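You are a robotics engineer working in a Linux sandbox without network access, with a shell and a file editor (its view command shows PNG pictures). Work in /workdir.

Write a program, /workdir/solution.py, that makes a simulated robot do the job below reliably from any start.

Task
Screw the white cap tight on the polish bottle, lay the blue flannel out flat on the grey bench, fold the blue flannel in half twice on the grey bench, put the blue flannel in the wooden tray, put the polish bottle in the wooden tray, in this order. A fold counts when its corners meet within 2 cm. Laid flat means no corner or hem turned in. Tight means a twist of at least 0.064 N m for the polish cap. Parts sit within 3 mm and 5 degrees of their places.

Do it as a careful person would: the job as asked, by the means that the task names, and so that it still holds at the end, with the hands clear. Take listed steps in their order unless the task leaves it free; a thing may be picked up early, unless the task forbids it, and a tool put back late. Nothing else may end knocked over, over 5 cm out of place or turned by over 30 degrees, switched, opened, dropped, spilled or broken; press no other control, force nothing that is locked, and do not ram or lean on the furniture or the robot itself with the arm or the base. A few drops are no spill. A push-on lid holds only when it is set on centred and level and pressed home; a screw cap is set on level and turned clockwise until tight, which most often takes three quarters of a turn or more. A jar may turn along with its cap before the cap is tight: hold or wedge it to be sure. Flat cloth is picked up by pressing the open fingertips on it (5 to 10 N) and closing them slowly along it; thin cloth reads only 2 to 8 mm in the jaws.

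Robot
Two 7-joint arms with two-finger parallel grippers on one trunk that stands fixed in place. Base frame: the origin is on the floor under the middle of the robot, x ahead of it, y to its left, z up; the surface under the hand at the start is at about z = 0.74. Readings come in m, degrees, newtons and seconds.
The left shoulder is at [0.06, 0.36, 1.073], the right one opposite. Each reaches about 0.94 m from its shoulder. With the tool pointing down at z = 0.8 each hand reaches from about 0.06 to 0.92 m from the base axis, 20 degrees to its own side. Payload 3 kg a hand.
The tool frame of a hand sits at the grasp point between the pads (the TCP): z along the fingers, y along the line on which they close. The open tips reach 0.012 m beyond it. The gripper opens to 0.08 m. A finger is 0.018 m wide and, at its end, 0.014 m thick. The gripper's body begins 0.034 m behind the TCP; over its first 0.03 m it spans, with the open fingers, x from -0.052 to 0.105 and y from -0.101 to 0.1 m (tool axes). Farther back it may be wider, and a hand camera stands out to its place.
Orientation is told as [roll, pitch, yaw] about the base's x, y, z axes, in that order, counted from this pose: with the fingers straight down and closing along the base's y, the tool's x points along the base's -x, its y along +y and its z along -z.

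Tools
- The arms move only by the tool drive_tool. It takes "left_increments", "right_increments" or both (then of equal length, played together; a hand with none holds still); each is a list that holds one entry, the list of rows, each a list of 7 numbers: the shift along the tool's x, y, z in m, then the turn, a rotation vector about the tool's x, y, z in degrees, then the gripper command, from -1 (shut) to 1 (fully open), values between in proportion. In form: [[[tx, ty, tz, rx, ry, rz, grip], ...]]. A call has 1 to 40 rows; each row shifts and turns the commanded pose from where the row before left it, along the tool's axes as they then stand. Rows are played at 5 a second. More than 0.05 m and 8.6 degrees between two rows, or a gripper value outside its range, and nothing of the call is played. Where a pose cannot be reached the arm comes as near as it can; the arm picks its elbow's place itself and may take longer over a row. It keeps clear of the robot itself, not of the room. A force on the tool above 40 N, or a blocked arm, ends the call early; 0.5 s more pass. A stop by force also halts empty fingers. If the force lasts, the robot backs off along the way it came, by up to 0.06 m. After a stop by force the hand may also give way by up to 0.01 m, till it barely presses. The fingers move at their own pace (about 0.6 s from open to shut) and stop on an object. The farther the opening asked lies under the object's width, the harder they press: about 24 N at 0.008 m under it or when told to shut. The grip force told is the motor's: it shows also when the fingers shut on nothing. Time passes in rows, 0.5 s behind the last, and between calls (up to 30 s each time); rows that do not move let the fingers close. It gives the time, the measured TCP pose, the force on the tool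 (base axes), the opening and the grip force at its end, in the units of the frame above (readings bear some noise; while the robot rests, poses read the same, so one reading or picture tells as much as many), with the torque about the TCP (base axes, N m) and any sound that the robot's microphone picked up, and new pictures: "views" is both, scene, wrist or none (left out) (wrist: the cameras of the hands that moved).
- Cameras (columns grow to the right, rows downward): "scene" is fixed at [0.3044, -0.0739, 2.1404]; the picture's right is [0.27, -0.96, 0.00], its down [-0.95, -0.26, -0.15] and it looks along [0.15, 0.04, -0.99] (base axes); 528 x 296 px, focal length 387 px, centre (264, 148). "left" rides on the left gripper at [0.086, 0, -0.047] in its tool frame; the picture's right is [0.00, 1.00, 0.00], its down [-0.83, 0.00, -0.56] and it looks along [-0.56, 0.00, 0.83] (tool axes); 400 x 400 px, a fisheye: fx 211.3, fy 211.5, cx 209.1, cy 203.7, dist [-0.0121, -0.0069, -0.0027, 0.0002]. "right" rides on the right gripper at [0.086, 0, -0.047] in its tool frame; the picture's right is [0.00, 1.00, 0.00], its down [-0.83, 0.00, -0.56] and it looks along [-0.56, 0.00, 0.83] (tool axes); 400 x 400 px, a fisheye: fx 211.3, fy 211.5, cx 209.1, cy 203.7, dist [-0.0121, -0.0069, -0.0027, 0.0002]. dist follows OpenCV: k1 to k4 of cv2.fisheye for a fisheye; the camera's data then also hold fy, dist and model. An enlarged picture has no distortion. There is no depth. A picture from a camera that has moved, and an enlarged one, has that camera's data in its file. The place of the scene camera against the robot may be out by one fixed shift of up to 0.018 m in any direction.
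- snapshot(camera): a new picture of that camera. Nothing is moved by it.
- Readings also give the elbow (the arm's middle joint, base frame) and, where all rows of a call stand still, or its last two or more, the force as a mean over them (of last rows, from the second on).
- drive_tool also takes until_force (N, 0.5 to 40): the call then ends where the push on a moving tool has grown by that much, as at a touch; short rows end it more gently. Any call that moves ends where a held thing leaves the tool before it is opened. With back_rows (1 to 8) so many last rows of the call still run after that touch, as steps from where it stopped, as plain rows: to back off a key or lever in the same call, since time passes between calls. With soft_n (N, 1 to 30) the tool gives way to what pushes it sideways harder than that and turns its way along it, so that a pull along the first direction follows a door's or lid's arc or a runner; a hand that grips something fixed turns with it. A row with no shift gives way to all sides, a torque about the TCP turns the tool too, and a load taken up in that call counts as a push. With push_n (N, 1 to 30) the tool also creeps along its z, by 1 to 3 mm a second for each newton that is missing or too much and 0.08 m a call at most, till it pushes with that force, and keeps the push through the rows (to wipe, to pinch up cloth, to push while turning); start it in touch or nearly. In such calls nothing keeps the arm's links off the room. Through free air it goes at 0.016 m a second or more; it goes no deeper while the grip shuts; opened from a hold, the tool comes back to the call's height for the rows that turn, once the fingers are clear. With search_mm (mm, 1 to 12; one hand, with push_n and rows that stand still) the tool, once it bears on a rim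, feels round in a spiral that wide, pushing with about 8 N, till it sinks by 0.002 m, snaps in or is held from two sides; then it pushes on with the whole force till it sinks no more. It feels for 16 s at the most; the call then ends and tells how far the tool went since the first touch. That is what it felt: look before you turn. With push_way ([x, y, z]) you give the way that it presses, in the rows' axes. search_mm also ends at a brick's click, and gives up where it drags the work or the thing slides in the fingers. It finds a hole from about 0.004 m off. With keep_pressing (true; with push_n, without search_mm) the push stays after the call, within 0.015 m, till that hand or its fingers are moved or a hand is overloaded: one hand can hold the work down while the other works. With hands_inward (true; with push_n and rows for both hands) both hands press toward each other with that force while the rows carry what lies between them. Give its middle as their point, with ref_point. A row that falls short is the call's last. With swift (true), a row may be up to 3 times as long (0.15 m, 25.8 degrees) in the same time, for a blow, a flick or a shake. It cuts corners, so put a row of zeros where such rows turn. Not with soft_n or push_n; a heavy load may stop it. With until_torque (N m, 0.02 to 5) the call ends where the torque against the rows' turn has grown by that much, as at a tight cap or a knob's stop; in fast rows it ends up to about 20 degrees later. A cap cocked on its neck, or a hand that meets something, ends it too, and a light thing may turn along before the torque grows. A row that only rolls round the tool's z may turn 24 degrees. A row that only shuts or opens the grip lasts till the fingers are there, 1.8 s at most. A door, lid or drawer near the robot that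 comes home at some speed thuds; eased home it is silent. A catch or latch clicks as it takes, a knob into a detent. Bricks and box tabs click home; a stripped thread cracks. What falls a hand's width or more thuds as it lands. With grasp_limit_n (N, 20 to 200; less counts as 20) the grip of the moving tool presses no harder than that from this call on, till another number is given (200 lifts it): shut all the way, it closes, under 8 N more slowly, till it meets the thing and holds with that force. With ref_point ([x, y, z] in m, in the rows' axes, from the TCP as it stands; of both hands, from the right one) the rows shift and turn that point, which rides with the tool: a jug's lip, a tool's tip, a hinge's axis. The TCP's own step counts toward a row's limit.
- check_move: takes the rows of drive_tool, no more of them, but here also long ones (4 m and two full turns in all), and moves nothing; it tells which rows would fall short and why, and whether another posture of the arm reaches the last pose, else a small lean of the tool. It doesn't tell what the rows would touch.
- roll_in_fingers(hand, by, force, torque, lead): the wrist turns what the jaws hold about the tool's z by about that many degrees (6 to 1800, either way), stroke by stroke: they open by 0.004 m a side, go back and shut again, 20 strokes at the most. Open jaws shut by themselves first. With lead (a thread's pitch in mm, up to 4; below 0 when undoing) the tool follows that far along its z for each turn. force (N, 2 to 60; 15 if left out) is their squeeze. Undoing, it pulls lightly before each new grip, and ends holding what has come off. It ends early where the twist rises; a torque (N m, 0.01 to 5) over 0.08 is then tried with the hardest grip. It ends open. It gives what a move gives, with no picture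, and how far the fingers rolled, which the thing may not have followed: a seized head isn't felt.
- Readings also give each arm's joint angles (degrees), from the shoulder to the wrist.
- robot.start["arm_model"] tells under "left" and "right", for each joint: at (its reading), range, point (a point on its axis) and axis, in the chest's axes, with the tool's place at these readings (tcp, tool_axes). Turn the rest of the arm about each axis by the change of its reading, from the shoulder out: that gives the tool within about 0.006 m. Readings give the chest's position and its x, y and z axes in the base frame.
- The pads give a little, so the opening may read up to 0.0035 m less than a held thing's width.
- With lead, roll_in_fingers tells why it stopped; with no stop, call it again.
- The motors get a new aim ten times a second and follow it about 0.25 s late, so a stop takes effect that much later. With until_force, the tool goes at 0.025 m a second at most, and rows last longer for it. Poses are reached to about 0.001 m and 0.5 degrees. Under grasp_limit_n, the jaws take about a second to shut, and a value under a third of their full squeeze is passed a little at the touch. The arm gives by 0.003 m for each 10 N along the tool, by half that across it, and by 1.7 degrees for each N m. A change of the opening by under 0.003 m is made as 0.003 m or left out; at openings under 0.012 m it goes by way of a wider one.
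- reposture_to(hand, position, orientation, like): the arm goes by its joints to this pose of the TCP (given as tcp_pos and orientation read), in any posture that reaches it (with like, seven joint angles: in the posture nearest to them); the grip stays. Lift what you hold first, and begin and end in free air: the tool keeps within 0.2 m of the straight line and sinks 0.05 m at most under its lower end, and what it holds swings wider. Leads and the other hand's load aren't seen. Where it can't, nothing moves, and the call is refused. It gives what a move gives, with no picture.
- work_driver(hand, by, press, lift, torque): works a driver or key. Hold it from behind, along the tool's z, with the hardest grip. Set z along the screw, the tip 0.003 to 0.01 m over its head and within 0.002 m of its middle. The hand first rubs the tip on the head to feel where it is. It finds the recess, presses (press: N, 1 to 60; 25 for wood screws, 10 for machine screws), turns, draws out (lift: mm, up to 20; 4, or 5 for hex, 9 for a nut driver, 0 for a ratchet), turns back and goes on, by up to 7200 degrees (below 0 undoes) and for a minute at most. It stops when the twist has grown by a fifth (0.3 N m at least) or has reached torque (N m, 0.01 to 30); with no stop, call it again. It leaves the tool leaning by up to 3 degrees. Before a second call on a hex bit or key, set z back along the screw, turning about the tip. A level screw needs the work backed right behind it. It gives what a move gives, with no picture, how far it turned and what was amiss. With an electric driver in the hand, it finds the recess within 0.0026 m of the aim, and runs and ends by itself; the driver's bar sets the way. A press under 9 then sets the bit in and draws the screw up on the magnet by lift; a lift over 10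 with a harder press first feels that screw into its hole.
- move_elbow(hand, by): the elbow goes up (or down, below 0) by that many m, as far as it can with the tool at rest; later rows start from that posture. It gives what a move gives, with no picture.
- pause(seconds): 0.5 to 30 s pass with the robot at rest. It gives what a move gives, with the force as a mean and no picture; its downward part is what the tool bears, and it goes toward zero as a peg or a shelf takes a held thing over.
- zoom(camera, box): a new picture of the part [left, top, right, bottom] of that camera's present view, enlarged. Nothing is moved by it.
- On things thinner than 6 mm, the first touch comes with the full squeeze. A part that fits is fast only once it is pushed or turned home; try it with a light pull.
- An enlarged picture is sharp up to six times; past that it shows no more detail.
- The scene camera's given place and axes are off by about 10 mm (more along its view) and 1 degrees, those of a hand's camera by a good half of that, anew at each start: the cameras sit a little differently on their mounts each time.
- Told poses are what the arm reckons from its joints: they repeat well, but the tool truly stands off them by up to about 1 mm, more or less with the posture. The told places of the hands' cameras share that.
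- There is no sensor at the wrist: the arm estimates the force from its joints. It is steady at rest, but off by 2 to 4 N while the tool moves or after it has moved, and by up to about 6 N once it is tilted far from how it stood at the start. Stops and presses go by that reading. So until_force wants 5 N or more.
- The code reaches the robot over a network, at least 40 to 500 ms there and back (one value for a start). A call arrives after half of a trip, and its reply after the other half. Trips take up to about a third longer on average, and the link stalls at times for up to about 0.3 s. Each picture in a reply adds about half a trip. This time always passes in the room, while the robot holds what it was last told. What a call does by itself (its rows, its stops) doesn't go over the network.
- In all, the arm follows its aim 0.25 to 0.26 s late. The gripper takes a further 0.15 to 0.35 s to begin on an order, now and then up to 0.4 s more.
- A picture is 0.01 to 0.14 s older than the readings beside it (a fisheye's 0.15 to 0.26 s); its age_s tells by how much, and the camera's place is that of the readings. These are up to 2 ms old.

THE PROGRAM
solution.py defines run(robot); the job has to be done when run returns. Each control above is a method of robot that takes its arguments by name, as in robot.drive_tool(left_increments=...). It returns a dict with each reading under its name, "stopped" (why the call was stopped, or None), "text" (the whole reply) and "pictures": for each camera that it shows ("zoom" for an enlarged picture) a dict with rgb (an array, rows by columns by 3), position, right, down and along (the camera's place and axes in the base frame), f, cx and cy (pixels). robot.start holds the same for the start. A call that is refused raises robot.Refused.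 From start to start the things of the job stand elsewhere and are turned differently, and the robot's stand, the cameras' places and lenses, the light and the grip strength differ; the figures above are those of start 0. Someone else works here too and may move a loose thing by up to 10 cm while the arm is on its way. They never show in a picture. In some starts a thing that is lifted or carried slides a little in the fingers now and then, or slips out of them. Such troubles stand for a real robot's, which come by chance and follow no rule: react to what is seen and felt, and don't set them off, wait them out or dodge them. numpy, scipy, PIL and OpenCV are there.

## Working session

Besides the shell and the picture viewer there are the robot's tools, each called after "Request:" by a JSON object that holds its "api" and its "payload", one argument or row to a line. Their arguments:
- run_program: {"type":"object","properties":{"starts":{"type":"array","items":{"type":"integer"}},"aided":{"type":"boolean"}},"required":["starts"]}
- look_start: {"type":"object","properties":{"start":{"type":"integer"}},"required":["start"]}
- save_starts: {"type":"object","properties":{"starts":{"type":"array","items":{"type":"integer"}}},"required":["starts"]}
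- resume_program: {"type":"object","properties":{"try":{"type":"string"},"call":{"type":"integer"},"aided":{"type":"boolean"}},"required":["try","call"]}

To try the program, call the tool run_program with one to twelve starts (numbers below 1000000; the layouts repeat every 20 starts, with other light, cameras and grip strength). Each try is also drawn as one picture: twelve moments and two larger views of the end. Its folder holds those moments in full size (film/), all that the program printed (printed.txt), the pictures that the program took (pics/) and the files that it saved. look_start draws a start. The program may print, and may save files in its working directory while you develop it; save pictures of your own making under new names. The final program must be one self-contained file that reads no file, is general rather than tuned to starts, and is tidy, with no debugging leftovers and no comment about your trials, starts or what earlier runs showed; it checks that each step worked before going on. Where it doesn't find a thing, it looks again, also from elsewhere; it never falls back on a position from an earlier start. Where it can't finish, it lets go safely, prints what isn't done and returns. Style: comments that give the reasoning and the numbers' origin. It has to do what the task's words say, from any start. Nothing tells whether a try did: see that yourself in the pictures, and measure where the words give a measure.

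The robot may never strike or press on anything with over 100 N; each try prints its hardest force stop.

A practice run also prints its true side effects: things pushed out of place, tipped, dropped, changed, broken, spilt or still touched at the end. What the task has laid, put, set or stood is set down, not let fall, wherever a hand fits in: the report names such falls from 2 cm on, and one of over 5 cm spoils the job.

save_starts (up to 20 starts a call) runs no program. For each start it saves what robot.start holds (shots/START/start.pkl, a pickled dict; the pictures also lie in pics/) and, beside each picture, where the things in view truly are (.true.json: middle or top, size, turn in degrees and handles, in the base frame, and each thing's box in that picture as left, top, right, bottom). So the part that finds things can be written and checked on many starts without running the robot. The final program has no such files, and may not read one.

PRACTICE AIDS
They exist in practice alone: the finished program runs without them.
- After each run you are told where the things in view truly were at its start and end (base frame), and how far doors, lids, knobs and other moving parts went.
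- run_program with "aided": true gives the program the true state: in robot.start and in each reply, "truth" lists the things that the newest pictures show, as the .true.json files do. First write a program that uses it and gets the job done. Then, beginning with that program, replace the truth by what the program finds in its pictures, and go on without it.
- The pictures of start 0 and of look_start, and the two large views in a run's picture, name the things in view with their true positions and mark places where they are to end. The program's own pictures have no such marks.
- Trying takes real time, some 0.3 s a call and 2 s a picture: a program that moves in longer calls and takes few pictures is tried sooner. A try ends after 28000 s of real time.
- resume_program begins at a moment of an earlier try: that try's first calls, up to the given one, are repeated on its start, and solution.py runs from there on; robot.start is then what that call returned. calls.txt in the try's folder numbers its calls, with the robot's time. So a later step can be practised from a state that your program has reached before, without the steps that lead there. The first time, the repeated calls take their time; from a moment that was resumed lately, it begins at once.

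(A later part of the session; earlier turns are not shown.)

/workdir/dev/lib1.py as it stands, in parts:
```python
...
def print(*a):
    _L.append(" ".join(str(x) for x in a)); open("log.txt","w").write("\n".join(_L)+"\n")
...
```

View /workdir/dev/m.png

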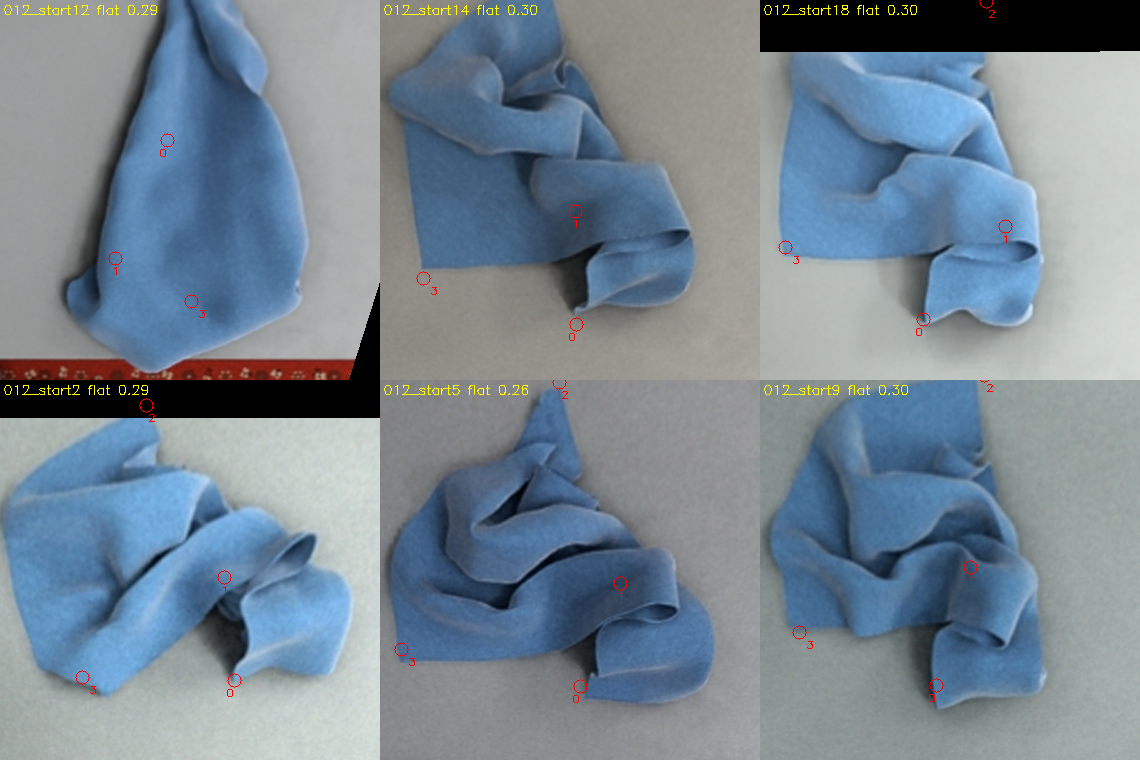

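```bash
cd /workdir; ls; ls dev; cat dev/lib1.py; cat dev/vis.py; cat dev/mont.py; cat dev/looks.py
```

```text
dev
pics
runs
shots
solution.py
start0
lib0.py
lib1.py
looks.py
m.png
mont.py
ov.py
ov0.png
ov1.png
t1.py
vis.py
import numpy as np, time, pickle, json, cv2
from scipy.spatial.transform import Rotation as Rot, Slerp
_L=[]
def print(*a):
    _L.append(" ".join(str(x) for x in a)); open("log.txt","w").write("\n".join(_L)+"\n")
R0=np.diag([-1.,1,-1]); ZT=0.74
SH={'left':np.array([.06,.36,1.073]),'right':np.array([.06,-.36,1.073])}
def R_of(o): return Rot.from_euler('xyz',o,degrees=True).as_matrix()@R0
def rot(axis,deg): return Rot.from_rotvec(np.array(axis,float)/np.linalg.norm(axis)*deg,degrees=True).as_matrix()
def unit(v): v=np.array(v,float); return v/np.linalg.norm(v)
def stretch(h,p,R):
    v=np.array(p)-0.2104*R[:,2]-SH[h]; a=v@R[:,2]; b=np.sqrt(max(0,v@v-a*a)); return np.hypot(a,b-0.088)
def reach(h,p,R,lim=0.70):
    d=unit([*(np.array(p)-SH[h])[:2],0]); ax=np.cross(d,[0,0,1])
    for t in range(0,61):
        Q=rot(ax,t)@R
        if stretch(h,p,Q)<=lim: break
    return Q
def ang(d): return np.degrees(np.arctan2(d[1],d[0]))
def G(w): return w/0.04-1
class A:
    def __init__(s,robot):
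        s.r=robot; s.last=robot.start; s.grip={h:min(1,s.last[h+'_width']/0.04-1+0.003) if s.last[h+'_grasp_force']<3 else -1 for h in('left','right')}; s.T={}; s.see(robot.start); s.D=[]
    def see(s,r):
        for t in r.get('truth') or []: s.T[t['name']]=t
    def pose(s,h): return np.array(s.last[h+'_tcp_pos']),R_of(s.last[h+'_orientation'])
    def move(s,step=0.045,turn=8,tag='',views=None,hold=0,opts={},**paths):
        """paths: hand -> list of (p,R,grip)"""
        cur={h:(*s.pose(h),s.grip[h]) for h in paths}; rows={h:[] for h in paths}
        for k in range(max(len(v) for v in paths.values())):
            tg={}
            for h,v in paths.items():
                p,R,g=v[min(k,len(v)-1)]
                tg[h]=(cur[h][0] if p is None else np.array(p,float),cur[h][1] if R is None else R,cur[h][2] if g is None else g)
            rv={h:Rot.from_matrix(cur[h][1].T@tg[h][1]).as_rotvec(degrees=True) for h in paths}
            n=int(max(1,*[np.ceil(max(np.linalg.norm(tg[h][0]-cur[h][0])/step,np.linalg.norm(rv[h])/turn)) for h in paths]))
            for h in paths:
                Rc=cur[h][1]
                for i in range(n):
                    rows[h].append([float(v) for v in [*(Rc.T@(tg[h][0]-cur[h][0])/n),*(rv[h]/n),tg[h][2]]]); Rc=Rc@Rot.from_rotvec(rv[h]/n,degrees=True).as_matrix()
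            cur=tg
        for h in paths: s.grip[h]=cur[h][2]; rows[h]+=[[0,0,0,0,0,0,float(cur[h][2])]]*hold
        N=len(next(iter(rows.values()))); t=time.time(); t0=s.last['time_s']
        for i in range(0,N,40):
            kw=dict(opts)
            if views and i+40>=N: kw['views']=views
            r=s.r.drive_tool(**{h+'_increments':[rows[h][i:i+40]] for h in paths},**kw); s.last=r; s.see(r)
            if r['stopped']: break
        ex=' | '.join(l for l in r['text'].split('\n') if not l.startswith(('left_','right_','chest','time_s','left joints','right joints','stopped')))
        print(tag,'t',r['time_s'],'sim %.1f real %.0f'%(r['time_s']-t0,time.time()-t),*['%s %s err%s w%.4f F%s'%(h[0],np.round(cur[h][0],3).tolist(),np.round(1000*(s.pose(h)[0]-cur[h][0])).astype(int).tolist(),r[h+'_width'],r[h+'_contact_force']) for h in paths],(r['stopped'] or '')[:90],ex[:150])
        return r
    def cloth(s,tag=''):
        f=s.T['blue flannel']; C=np.array(f['own_corners'])
        print('S',tag,C.tolist(),f['lies_open'],f['top_z'],'sides',[round(float(np.linalg.norm(C[i]-C[(i+1)%4])),3) for i in range(4)]); return C
    def look(s,c,tag):
        s.move(tag='look',left=[([0.35,0.15,1.0],R_of([0,0,0]),None)],right=[([c[0]+0.03,c[1],1.06],R_of([0,13,0]),1)])
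        z=s.r.zoom(camera='right',box=[100,20,320,240]); s.see(z); s.D.append((tag,z['pictures']['zoom'],s.T['blue flannel'])); pickle.dump(s.D,open('looks.pkl','wb')); return s.cloth(tag)
    def pinch(s,w=0.03,push=7,z=0.757,**P):
        s.move(tag='above',**{h:[([p[0],p[1],0.86],R,G(w))] for h,(p,R) in P.items()})
        s.move(tag='down',**{h:[([p[0],p[1],0.775],R,None),([p[0],p[1],z],R,None)] for h,(p,R) in P.items()})
        n=6
        return s.move(tag='pinch',opts=dict(push_n=push),views='wrist',**{h:[(None,None,None)]*3+[(None,None,G(w*(1-(i+1)/n))) for i in range(n)]+[(None,None,-1)] for h in P})
import numpy as np, cv2, pickle, glob
def project(pic,P):
    d=np.asarray(P,float)-pic['position']; x=d@pic['right']; y=d@pic['down']; z=d@pic['along']
    if pic.get('model')=='fisheye':
        r=np.hypot(x,y)+1e-12; t=np.arctan2(r,z); k=pic['dist']; t2=t*t
        td=t*(1+t2*(k[0]+t2*(k[1]+t2*(k[2]+t2*k[3]))))
        return np.stack([pic['cx']+pic['f']*td*x/r,pic['cy']+pic['fy']*td*y/r],-1)
    z=np.maximum(z,1e-6)
    return np.stack([pic['cx']+pic['f']*x/z,pic['cy']+pic['f']*y/z],-1)
def ortho(pics,c,half,res,z=0.742):
    n=int(2*half/res); g=(np.arange(n)-n/2+.5)*res
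    X=c[0]-g[:,None]+0*g[None]; Y=c[1]-g[None]+0*g[:,None]
    P=np.stack([X,Y,X*0+z],-1); out=np.zeros((n,n,3),np.uint8)
    for pic in pics:
        u=project(pic,P).astype('f4'); H,W=pic['rgb'].shape[:2]
        ok=(u[...,0]>1)&(u[...,0]<W-2)&(u[...,1]>1)&(u[...,1]<H-2)
        im=cv2.remap(pic['rgb'],u[...,0],u[...,1],cv2.INTER_CUBIC); out[ok]=im[ok]
    return out
def opx(c,half,res,p): n=int(2*half/res); return (int((c[1]-p[1])/res+n/2),int((c[0]-p[0])/res+n/2))
import sys, cv2, numpy as np, os
def mont(files,out,cols=3,scale=1.0,labels=None):
    ims=[cv2.imread(f) if isinstance(f,str) else f for f in files]
    ims=[cv2.resize(i,None,fx=scale,fy=scale,interpolation=cv2.INTER_AREA if scale<1 else cv2.INTER_CUBIC) for i in ims]
    H=max(i.shape[0] for i in ims);W=max(i.shape[1] for i in ims)
    rows=(len(ims)+cols-1)//cols
    o=np.zeros((rows*H,cols*W,3),np.uint8)
    for k,i in enumerate(ims):
        r,c=divmod(k,cols); o[r*H:r*H+i.shape[0],c*W:c*W+i.shape[1]]=i
        l=labels[k] if labels else (os.path.basename(files[k])[:-4] if isinstance(files[k],str) else str(k))
        cv2.putText(o,l,(c*W+3,r*H+14),0,0.45,(0,255,255),1)
    cv2.imwrite(out,o)
if __name__=='__main__':
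    mont(sys.argv[3:],'/workdir/dev/m.png',int(sys.argv[1]),float(sys.argv[2]))
import sys; sys.path.insert(0,'/workdir/dev')
from vis import *; from mont import mont
ims=[];L=[]
for pat in sys.argv[2:]:
  for f in sorted(glob.glob(pat+'/looks.pkl')):
    for tag,pic,T in pickle.load(open(f,'rb')):
        c=np.array(T['centre']); half=0.2 if T['lies_open']>0.35 else 0.15; res=half/190
        im=ortho([pic],c,half,res)[:,:,::-1].copy()
        for i,p in enumerate(T['own_corners']): cv2.circle(im,opx(c,half,res,p),7,(0,0,255),1); cv2.putText(im,str(i),tuple(np.add(opx(c,half,res,p),(-8+5*i,16))),0,0.35,(0,0,255))
        ims.append(im);L.append(f.split('/')[-2]+' '+tag+' %.2f'%T['lies_open'])
mont(ims,'/workdir/dev/m.png',int(sys.argv[1]),1,L)
```

```bash
cd /workdir; diff <(cat dev/lib1.py) solution.py | head -120; for s in 5 12; do echo == $s; cat runs/012_start$s/log.txt | cut -c1-260 | head -60; done
```

```text
62a63,83
> def run(robot):
>     a=A(robot); T=a.T
>     a.move(left=[([0.35,0.3,1.05],R_of([0,0,0]),1)],right=[([0.4,-0.55,1.05],R_of([0,0,0]),1)],views='both')
>     f=T['blue flannel']; C=np.array(f['own_corners']); c=np.array(f['centre'])
>     bench=np.array(T['grey bench']['top']); tray=np.array(T['care tray']['top'])
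>     L=0.30; ins=0.022
>     yl=tray[1]-0.165; xn=max(bench[0]-0.435+0.04,0.36)
>     P={}
>     for h,k in(('left',3),('right',2)):
>         d=unit((c-C[k])[:2]); yaw=ang(d)
>         if h=='right': yaw=(yaw%360)-180
>         p=C[k,:2]+ins*d; P[h]=(p,reach(h,[*p,0.755],R_of([0,0,yaw])))
>     a.pinch(**P)
>     e=ins/2**.5; Y={'left':yl-e,'right':yl-L+e}; YAW={'left':-135,'right':-45}
>     H=ZT+L+0.04
>     a.move(tag='lift',step=0.035,**{h:[([*P[h][0],0.85],None,None),([*(P[h][0]+[xn,Y[h]])/2,0.98],R_of([0,0,YAW[h]+45]),None),([xn-0.03,Y[h],H],R_of([0,0,YAW[h]]),None)] for h in P},views='both'); a.cloth('hang')
>     xe=xn+L-e
>     pts=[(xn-0.03,H-0.05),(xn+0.02,H-0.075),(xe-0.05,0.79),(xe,0.762)]
>     a.move(tag='lay',step=0.025,**{h:[([x,Y[h],z],reach(h,[x,Y[h],z],R_of([0,0,YAW[h]])),None) for x,z in pts] for h in P},views='both'); a.cloth('laid')
>     a.move(tag='open',**{h:[(None,None,G(0.03))]*3+[(a.pose(h)[0]+[0,0,0.1],None,None)] for h in P})
>     C=a.look([xn+L/2,yl-L/2],'flat')
== 5
 t 3.5 sim 3.5 real 8 l [0.35, 0.3, 1.05] err[0, 1, -1] w0.0799 F[0.3, -0.6, 0.2] r [0.4, -0.55, 1.05] err[0, 0, -1] w0.0799 F[0.2, 1.3, -2.0]  
above t 7.5 sim 4.0 real 6 l [0.452, -0.107, 0.86] err[-3, 9, 5] w0.0297 F[-0.6, -1.1, 0.0] r [0.631, -0.214, 0.86] err[1, -1, 2] w0.0297 F[-1.6, 0.7, -2.0]  left hand out of reach, approached as far as the arm can: row 11 (row 11: the arm would meet the other
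down t 8.5 sim 1.0 real 2 l [0.452, -0.107, 0.757] err[-3, 7, 78] w0.0297 F[0.2, -0.7, -1.2] r [0.631, -0.214, 0.757] err[-1, -1, 46] w0.0297 F[0.0, -0.1, -0.8]  left hand out of reach, approached as far as the arm can: row 2 (row 2: the arm would meet the oth
pinch t 13.0 sim 4.5 real 14 l [0.449, -0.1, 0.835] err[1, 0, -54] w0.0000 F[0.7, -0.2, 0.9] r [0.63, -0.215, 0.803] err[0, 0, -48] w0.0000 F[-1.2, -1.1, 0.8]  
lift t 14.0 sim 1.0 real 6 l [0.33, -0.027, 1.08] err[121, -75, -283] w0.0000 F[0.7, -0.8, 1.4] r [0.33, -0.295, 1.08] err[300, 81, -295] w0.0000 F[-0.2, 0.1, -1.1]  left hand out of reach, approached as far as the arm can: row 1 (row 1: the arm would meet the
S hang [[0.414, -0.228, 0.741], [0.495, -0.26, 0.741], [0.654, -0.212, 0.741], [0.443, -0.087, 0.741]] 0.26 0.819 sides [0.087, 0.166, 0.245, 0.144]
lay t 22.3 sim 8.3 real 15 l [0.644, -0.027, 0.762] err[1, 0, 1] w0.0000 F[1.1, -1.0, 0.5] r [0.644, -0.295, 0.762] err[1, 0, 1] w0.0000 F[-0.1, -0.2, -1.5]  
S laid [[0.414, -0.228, 0.741], [0.495, -0.26, 0.741], [0.654, -0.212, 0.741], [0.443, -0.087, 0.741]] 0.26 0.819 sides [0.087, 0.166, 0.245, 0.144]
open t 25.3 sim 3.0 real 4 l [0.645, -0.026, 0.863] err[0, 0, 0] w0.0300 F[0.6, -2.4, -1.6] r [0.646, -0.295, 0.863] err[0, 0, -1] w0.0300 F[-0.4, -0.9, -0.8]  
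look t 30.0 sim 4.7 real 7 l [0.35, 0.15, 1.0] err[-1, -1, 0] w0.0300 F[-0.3, -0.8, 0.2] r [0.54, -0.161, 1.06] err[0, 1, 0] w0.0797 F[1.1, -0.6, -2.0]  
S flat [[0.414, -0.228, 0.741], [0.495, -0.26, 0.741], [0.654, -0.212, 0.741], [0.443, -0.087, 0.741]] 0.26 0.819 sides [0.087, 0.166, 0.245, 0.144]
== 12
 t 2.9 sim 2.9 real 6 l [0.35, 0.3, 1.05] err[0, 0, 0] w0.0799 F[0.0, 0.5, -0.1] r [0.4, -0.55, 1.05] err[1, 0, 0] w0.0799 F[-0.5, -0.2, -0.9]  
above t 6.8 sim 3.9 real 5 l [0.616, -0.268, 0.86] err[-2, -1, 0] w0.0300 F[0.5, -0.6, 0.0] r [0.822, -0.367, 0.86] err[0, -1, 1] w0.0302 F[-0.4, -0.2, -0.4]  
down t 8.7 sim 1.9 real 5 l [0.616, -0.268, 0.757] err[0, 0, 0] w0.0300 F[0.8, 2.4, 1.0] r [0.822, -0.367, 0.757] err[0, 0, 1] w0.0302 F[-0.4, 0.1, -1.7]  
pinch t 16.3 sim 7.6 real 39 l [0.616, -0.268, 0.757] err[2, -2, -1] w0.0000 F[1.1, 1.8, 7.3] r [0.822, -0.367, 0.758] err[1, 1, -5] w0.0029 F[0.8, 0.1, 7.2]  
lift t 21.1 sim 4.8 real 31 l [0.42, -0.168, 1.08] err[1, 0, -4] w0.0000 F[3.1, 1.8, -0.2] r [0.42, -0.436, 1.08] err[1, -1, -4] w0.0020 F[-1.2, 0.0, -1.0]  
S hang [[0.543, -0.416, 0.741], [0.476, -0.401, 0.756], [0.432, -0.45, 1.077], [0.413, -0.402, 0.773]] 0.17 1.081 sides [0.07, 0.328, 0.308, 0.135]
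lay t 26.1 sim 5.0 real 31 l [0.734, -0.168, 0.762] err[-13, -1, 7] w0.0000 F[2.5, 1.9, -0.5] r [0.734, -0.436, 0.762] err[-13, 1, 6] w0.0020 F[0.1, 0.0, -2.2] stopped in row 21 (left hand): the force on the tool passed its limit at 40 N (the reading stops so 
S laid [[0.575, -0.412, 0.741], [0.482, -0.371, 0.741], [0.733, -0.449, 0.769], [0.448, -0.431, 0.77]] 0.28 0.802 sides [0.102, 0.264, 0.286, 0.132]
open t 29.4 sim 3.3 real 10 l [0.721, -0.169, 0.869] err[-2, -1, 1] w0.0300 F[0.8, 3.4, 0.7] r [0.721, -0.436, 0.868] err[-1, 0, 0] w0.0300 F[-0.5, 0.2, -0.2]  stops so far: 1, the hardest at 40 N
look t 33.4 sim 4.0 real 6 l [0.35, 0.15, 1.0] err[2, 2, 0] w0.0300 F[1.9, 1.4, 0.6] r [0.63, -0.302, 1.06] err[0, -1, 0] w0.0795 F[-0.9, 0.4, -0.9]  stops so far: 1, the hardest at 40 N
S flat [[0.575, -0.412, 0.741], [0.482, -0.371, 0.741], [0.752, -0.445, 0.749], [0.448, -0.431, 0.77]] 0.29 0.802 sides [0.102, 0.28, 0.305, 0.132]
```

```bash
cd /workdir; for s in 2 9 14 18; do echo == $s; cat runs/012_start$s/log.txt | cut -c1-330 | sed -n 2,5p; done; grep -h "meet" runs/012_start5/calls.txt | head; ls runs/012_start12 runs/012_start12/pics; cat runs/012_start12/calls.txt | cut -c1-200 | head -20
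```

```text
== 2
above t 8.4 sim 6.5 real 9 l [0.567, -0.245, 0.86] err[-24, 54, 18] w0.0304 F[-1.2, 2.3, 1.6] r [0.754, -0.297, 0.86] err[-24, -20, 14] w0.0304 F[-0.1, -0.2, -0.8]  left hand out of reach, approached as far as the arm can: row 13 (row 13: the arm would meet the other arm; short by 0.018 m and 2.0 degrees)
down t 10.8 sim 2.4 real 4 l [0.567, -0.245, 0.757] err[-4, 8, 33] w0.0304 F[-0.4, -0.2, 0.9] r [0.754, -0.297, 0.757] err[0, 0, 17] w0.0304 F[1.0, -0.1, 0.6]  left hand out of reach, approached as far as the arm can: row 3 (row 3: the arm would meet the other arm; short by 0.017 m and 1.0 degrees)
pinch t 20.5 sim 9.7 real 42 l [0.563, -0.237, 0.79] err[2, -2, -35] w0.0000 F[-0.7, 0.4, 6.9] r [0.753, -0.297, 0.774] err[1, 0, -20] w0.0000 F[-0.5, 0.3, 6.7]  
lift t 22.2 sim 1.7 real 10 l [0.37, -0.099, 1.08] err[195, -141, -324] w0.0000 F[1.1, 0.4, 0.1] r [0.37, -0.367, 1.08] err[383, 71, -297] w0.0000 F[0.0, 1.0, 1.1]  left hand out of reach, approached as far as the arm can: row 1 (row 1: the arm would meet the other arm; short by 0.027 m and 0.0 degrees)
== 9
above t 6.2 sim 4.0 real 6 l [0.528, -0.217, 0.86] err[-8, 24, 8] w0.0295 F[1.4, -0.3, 0.2] r [0.701, -0.339, 0.86] err[0, -3, -1] w0.0300 F[-1.4, 0.4, 0.6]  left hand out of reach, approached as far as the arm can: row 13 (row 13: the arm would meet the other arm; short by 0.025 m and 3.0 degrees)
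down t 8.4 sim 2.2 real 3 l [0.528, -0.217, 0.757] err[-7, 22, 105] w0.0295 F[1.2, -0.7, 0.4] r [0.701, -0.339, 0.757] err[0, -2, 74] w0.0300 F[-0.6, 0.0, 0.4]  left hand out of reach, approached as far as the arm can: row 1 (row 1: the arm would meet the other arm; short by 0.025 m and 1.0 degrees)
pinch t 12.8 sim 4.4 real 9 l [0.521, -0.196, 0.862] err[0, 0, -30] w0.0000 F[0.0, -2.6, 1.7] r [0.702, -0.341, 0.831] err[0, 1, -28] w0.0000 F[-1.3, 0.4, 0.7]  
lift t 13.9 sim 1.1 real 4 l [0.37, -0.152, 1.08] err[156, -58, -237] w0.0000 F[1.7, -0.9, 0.7] r [0.37, -0.42, 1.08] err[331, 81, -231] w0.0000 F[-0.7, 0.9, 0.0]  left hand out of reach, approached as far as the arm can: row 2 (row 2: the arm would meet the other arm; short by 0.011 m and 0.0 degrees)
== 14
above t 7.0 sim 4.1 real 6 l [0.479, -0.196, 0.86] err[-10, 32, 12] w0.0297 F[0.1, -1.5, 0.7] r [0.681, -0.278, 0.86] err[0, 0, 2] w0.0301 F[0.1, -0.8, -1.0]  left hand out of reach, approached as far as the arm can: row 13 (row 13: the arm would meet the other arm; short by 0.036 m and 4.0 degrees)
down t 8.5 sim 1.5 real 2 l [0.479, -0.196, 0.757] err[-9, 31, 112] w0.0297 F[0.0, -0.1, -1.0] r [0.681, -0.278, 0.757] err[-1, 0, 75] w0.0301 F[1.4, -0.3, -1.7]  left hand out of reach, approached as far as the arm can: row 1 (row 1: the arm would meet the other arm; short by 0.03 m and 1.0 degrees)
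pinch t 12.5 sim 4.0 real 8 l [0.47, -0.165, 0.869] err[0, 0, -44] w0.0000 F[0.9, 0.7, 0.1] r [0.681, -0.278, 0.832] err[0, 0, -46] w0.0000 F[0.0, -0.8, -0.5]  
lift t 13.5 sim 1.0 real 4 l [0.33, -0.13, 1.08] err[145, -55, -240] w0.0000 F[0.8, 1.2, -1.2] r [0.33, -0.398, 1.08] err[352, 120, -230] w0.0000 F[0.2, -0.1, -1.4]  left hand out of reach, approached as far as the arm can: row 2 (row 2: the arm would meet the other arm; short by 0.016 m and 0.0 degrees)
== 18
above t 6.9 sim 4.0 real 6 l [0.62, -0.169, 0.86] err[-7, 13, 5] w0.0297 F[0.7, 0.2, 0.2] r [0.785, -0.303, 0.86] err[-1, -2, 1] w0.0304 F[-1.2, 0.2, -0.6]  left hand out of reach, approached as far as the arm can: row 13 (row 13: the arm would meet the other arm; short by 0.015 m and 2.0 degrees)
down t 9.0 sim 2.1 real 3 l [0.62, -0.169, 0.757] err[-6, 10, 90] w0.0297 F[-0.6, 0.0, -0.5] r [0.785, -0.303, 0.757] err[0, 0, 75] w0.0304 F[0.0, -0.6, -0.1]  left hand out of reach, approached as far as the arm can: row 1 (row 1: the arm would meet the other arm; short by 0.011 m and 0.0 degrees)
pinch t 13.3 sim 4.3 real 9 l [0.614, -0.159, 0.847] err[0, 0, -45] w0.0000 F[-0.1, -0.2, 0.8] r [0.785, -0.303, 0.832] err[0, -1, -44] w0.0000 F[-0.9, 0.2, 0.2]  
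lift t 18.1 sim 4.8 real 9 l [0.37, -0.147, 1.08] err[1, -1, 0] w0.0000 F[-1.0, -0.1, 0.8] r [0.37, -0.415, 1.08] err[0, 0, 0] w0.0000 F[-1.6, 0.2, -0.8]  
runs/012_start12:
calls.txt
film
film.png
log.txt
looks.pkl
pics
printed.txt
solution.py

runs/012_start12/pics:
000_left.json
000_left.png
000_right.json
000_right.png
000_scene.json
000_scene.png
001_left.json
001_left.png
001_right.json
001_right.png
001_scene.json
001_scene.png
005_left.json
005_left.png
005_right.json
005_right.png
007_left.json
007_left.png
007_right.json
007_right.png
007_scene.json
007_scene.png
008_left.json
008_left.png
008_right.json
008_right.png
008_scene.json
008_scene.png
012_zoom.json
012_zoom.png
1 2.9 s drive_tool
2 6.8 s drive_tool
3 8.7 s drive_tool
4 16.3 s drive_tool
5 21.1 s drive_tool
6 26.1 s drive_tool
7 29.4 s drive_tool
8 33.4 s drive_tool
9 33.5 s zoom
```

```bash
cd /workdir; python3 dev/mont.py 2 1.2 runs/012_start12/pics/005_left.png runs/012_start12/pics/005_right.png
```

```text
(no output)
```

View /workdir/dev/m.png

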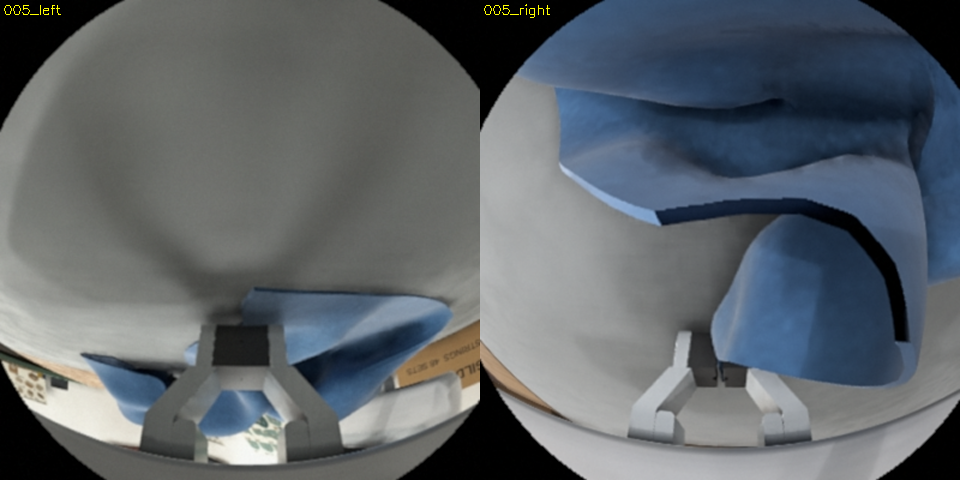

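View /workdir/runs/012_start12/film.png

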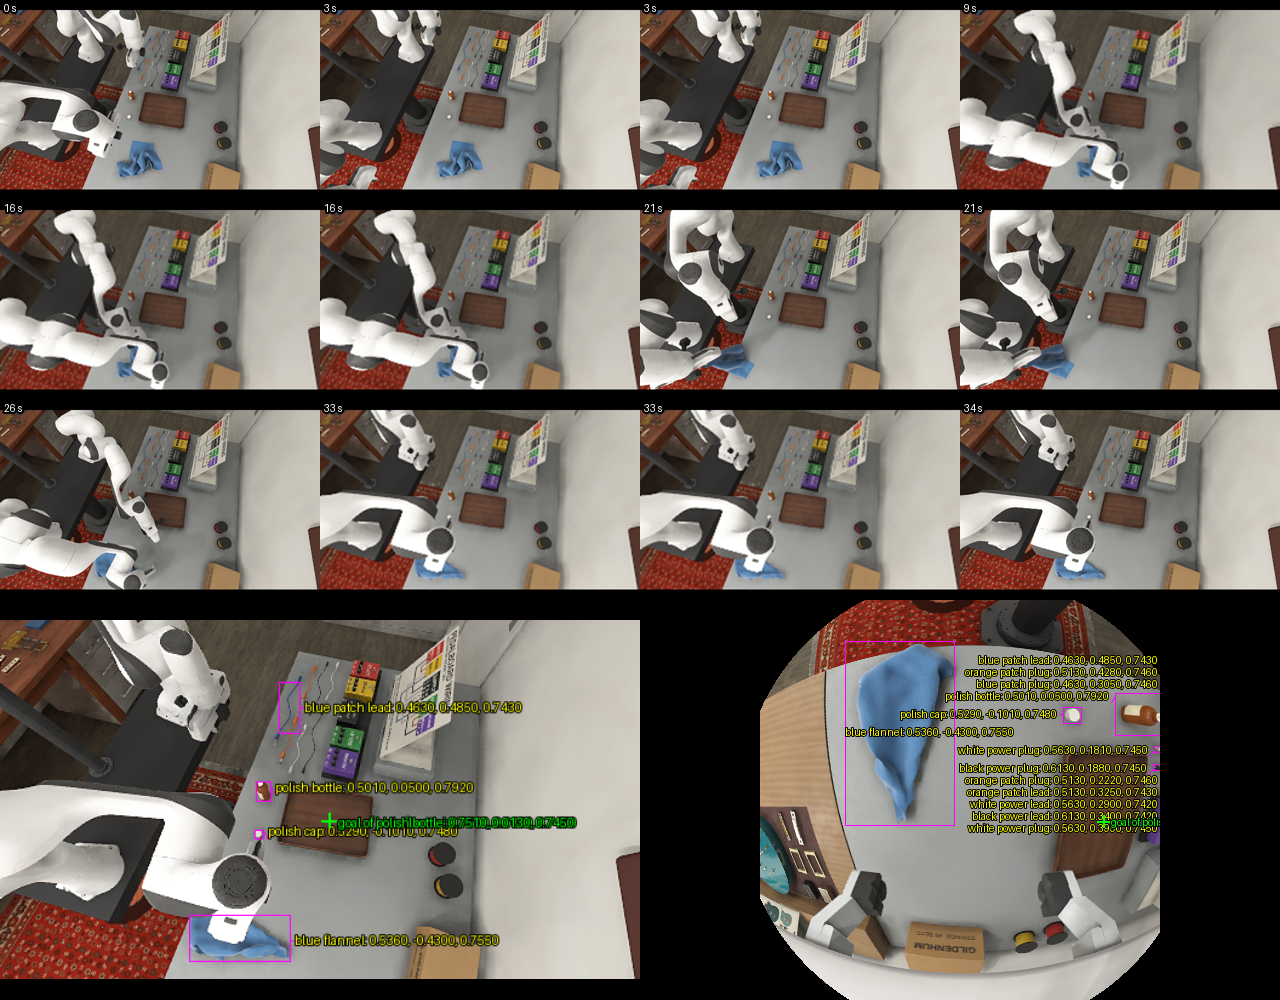

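```bash
cd /workdir; cat > dev/t2.py <<'E'
import json,glob,numpy as np
for s in range(20):
    T={}
    for f in glob.glob(f'shots/{s}/pics/*.true.json')+glob.glob(f'shots/{s}/*.true.json'):
        d=json.load(open(f)); d=d if isinstance(d,list) else d.get('things',d)
        for t in d: T[t['name']]=t
    if s==0:
        for k,v in T.items(): print(k,{a:b for a,b in v.items() if a not in('name','box')})
    b=T['grey bench']['top']; t=T['care tray']; f=T['blue flannel']
    fr=b[0]-.435; ri=b[1]-.71
    print(s,'front %.3f right %.3f'%(fr,ri),'tray',t['top'][:2],t.get('turn'),'cloth',f['centre'][:2],'bottle',T['polish bottle'].get('centre',[0,0])[:2], 'farleft dist %.2f'%np.hypot(fr+.02+.30-.06,t['top'][1]-.15-.02-.36),[ (k[:5],v.get('centre',v.get('top'))[:2]) for k,v in T.items() if 'box' in k or 'carton' in k])
E
python3 dev/t2.py | cut -c1-260
```

```text
polish bottle {'centre': [0.394, -0.174, 0.792], 'size': [0.042, 0.042, 0.104], 'yaw': -141.0, 'tilt': 0, 'foot_top_z': [0.74, 0.844]}
polish cap {'centre': [0.394, -0.019, 0.748], 'size': [0.025, 0.025, 0.017], 'yaw': 93.0, 'tilt': 0, 'foot_top_z': [0.74, 0.757]}
blue flannel {'centre': [0.525, -0.335, 0.76], 'corners': [[0.472, -0.205, 0.742], [0.429, -0.388, 0.741], [0.657, -0.385, 0.745], [0.618, -0.24, 0.743]], 'top_z': 0.801, 'own_corners': [[0.427, -0.298, 0.741], [0.526, -0.342, 0.741], [0.657, -0.385, 0.745], [
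grey bench {'top': [0.745, 0.118, 0.74], 'size': [1.42, 0.87], 'yaw': -90.0}
care tray {'top': [0.637, -0.014, 0.745], 'size': [0.225, 0.31], 'yaw': -102.0}
wooden tray {'centre': [0.637, -0.014, 0.752], 'size': [0.235, 0.32, 0.025], 'yaw': -102.0, 'tilt': 0, 'foot_top_z': [0.74, 0.765]}
black power plug {'centre': [0.513, 0.188, 0.745], 'size': [0.01, 0.01, 0.04], 'yaw': -170.0, 'tilt': 90, 'foot_top_z': [0.74, 0.75]}
white power plug {'centre': [0.463, 0.181, 0.745], 'size': [0.01, 0.01, 0.04], 'yaw': -168.0, 'tilt': 90, 'foot_top_z': [0.74, 0.75]}
white power lead {'centre': [0.463, 0.29, 0.742], 'corners': [[0.463, 0.381, 0.745], [0.463, 0.199, 0.745], [0.463, 0.199, 0.745], [0.463, 0.381, 0.745]], 'top_z': 0.745}
orange patch plug {'centre': [0.413, 0.222, 0.746], 'size': [0.013, 0.013, 0.066], 'yaw': -160.0, 'tilt': 90, 'foot_top_z': [0.74, 0.753]}
black power lead {'centre': [0.513, 0.34, 0.742], 'corners': [[0.513, 0.475, 0.745], [0.513, 0.206, 0.745], [0.513, 0.206, 0.745], [0.513, 0.475, 0.745]], 'top_z': 0.745}
orange patch lead {'centre': [0.413, 0.325, 0.743], 'corners': [[0.413, 0.397, 0.747], [0.413, 0.253, 0.747], [0.413, 0.253, 0.747], [0.413, 0.397, 0.747]], 'top_z': 0.747}
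0 front 0.310 right -0.592 tray [0.637, -0.014] None cloth [0.525, -0.335] bottle [0.394, -0.174] farleft dist 0.79 []
1 front 0.310 right -0.592 tray [0.617, 0.022] None cloth [0.58, -0.366] bottle [0.41, 0.143] farleft dist 0.76 []
2 front 0.360 right -0.542 tray [0.748, 0.082] None cloth [0.626, -0.328] bottle [0.516, -0.016] farleft dist 0.76 []
3 front 0.410 right -0.492 tray [0.712, 0.104] None cloth [0.628, -0.258] bottle [0.44, 0.303] farleft dist 0.79 []
4 front 0.310 right -0.592 tray [0.617, -0.018] None cloth [0.528, -0.339] bottle [0.369, -0.094] farleft dist 0.79 []
5 front 0.260 right -0.442 tray [0.633, 0.154] None cloth [0.506, -0.22] bottle [0.4, 0.237] farleft dist 0.64 []
6 front 0.260 right -0.642 tray [0.507, -0.062] None cloth [0.446, -0.411] bottle [0.388, -0.249] farleft dist 0.79 []
7 front 0.310 right -0.592 tray [0.717, 0.012] None cloth [0.601, -0.403] bottle [0.481, -0.01] farleft dist 0.77 []
8 front 0.260 right -0.342 tray [0.619, 0.265] None cloth [0.472, -0.076] bottle [0.403, 0.234] farleft dist 0.58 []
9 front 0.360 right -0.542 tray [0.721, 0.029] None cloth [0.569, -0.316] bottle [0.487, 0.132] farleft dist 0.80 []
10 front 0.260 right -0.642 tray [0.544, -0.04] None cloth [0.526, -0.468] bottle [0.317, 0.033] farleft dist 0.77 []
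11 front 0.410 right -0.492 tray [0.766, 0.106] None cloth [0.633, -0.283] bottle [0.545, -0.062] farleft dist 0.79 []
12 front 0.410 right -0.592 tray [0.751, 0.013] None cloth [0.675, -0.376] bottle [0.501, 0.05] farleft dist 0.85 []
13 front 0.410 right -0.492 tray [0.723, 0.083] None cloth [0.611, -0.256] bottle [0.458, 0.246] farleft dist 0.81 []
14 front 0.260 right -0.542 tray [0.559, 0.051] None cloth [0.538, -0.293] bottle [0.339, -0.012] farleft dist 0.71 []
15 front 0.260 right -0.442 tray [0.609, 0.136] None cloth [0.481, -0.213] bottle [0.301, -0.013] farleft dist 0.65 []
16 front 0.410 right -0.692 tray [0.701, -0.092] None cloth [0.707, -0.456] bottle [0.49, 0.028] farleft dist 0.91 []
17 front 0.260 right -0.642 tray [0.634, -0.026] None cloth [0.497, -0.387] bottle [0.34, 0.04] farleft dist 0.76 []
18 front 0.360 right -0.542 tray [0.728, 0.034] None cloth [0.658, -0.278] bottle [0.486, 0.027] farleft dist 0.79 []
19 front 0.360 right -0.592 tray [0.619, -0.018] None cloth [0.679, -0.339] bottle [0.439, -0.214] farleft dist 0.83 []
```

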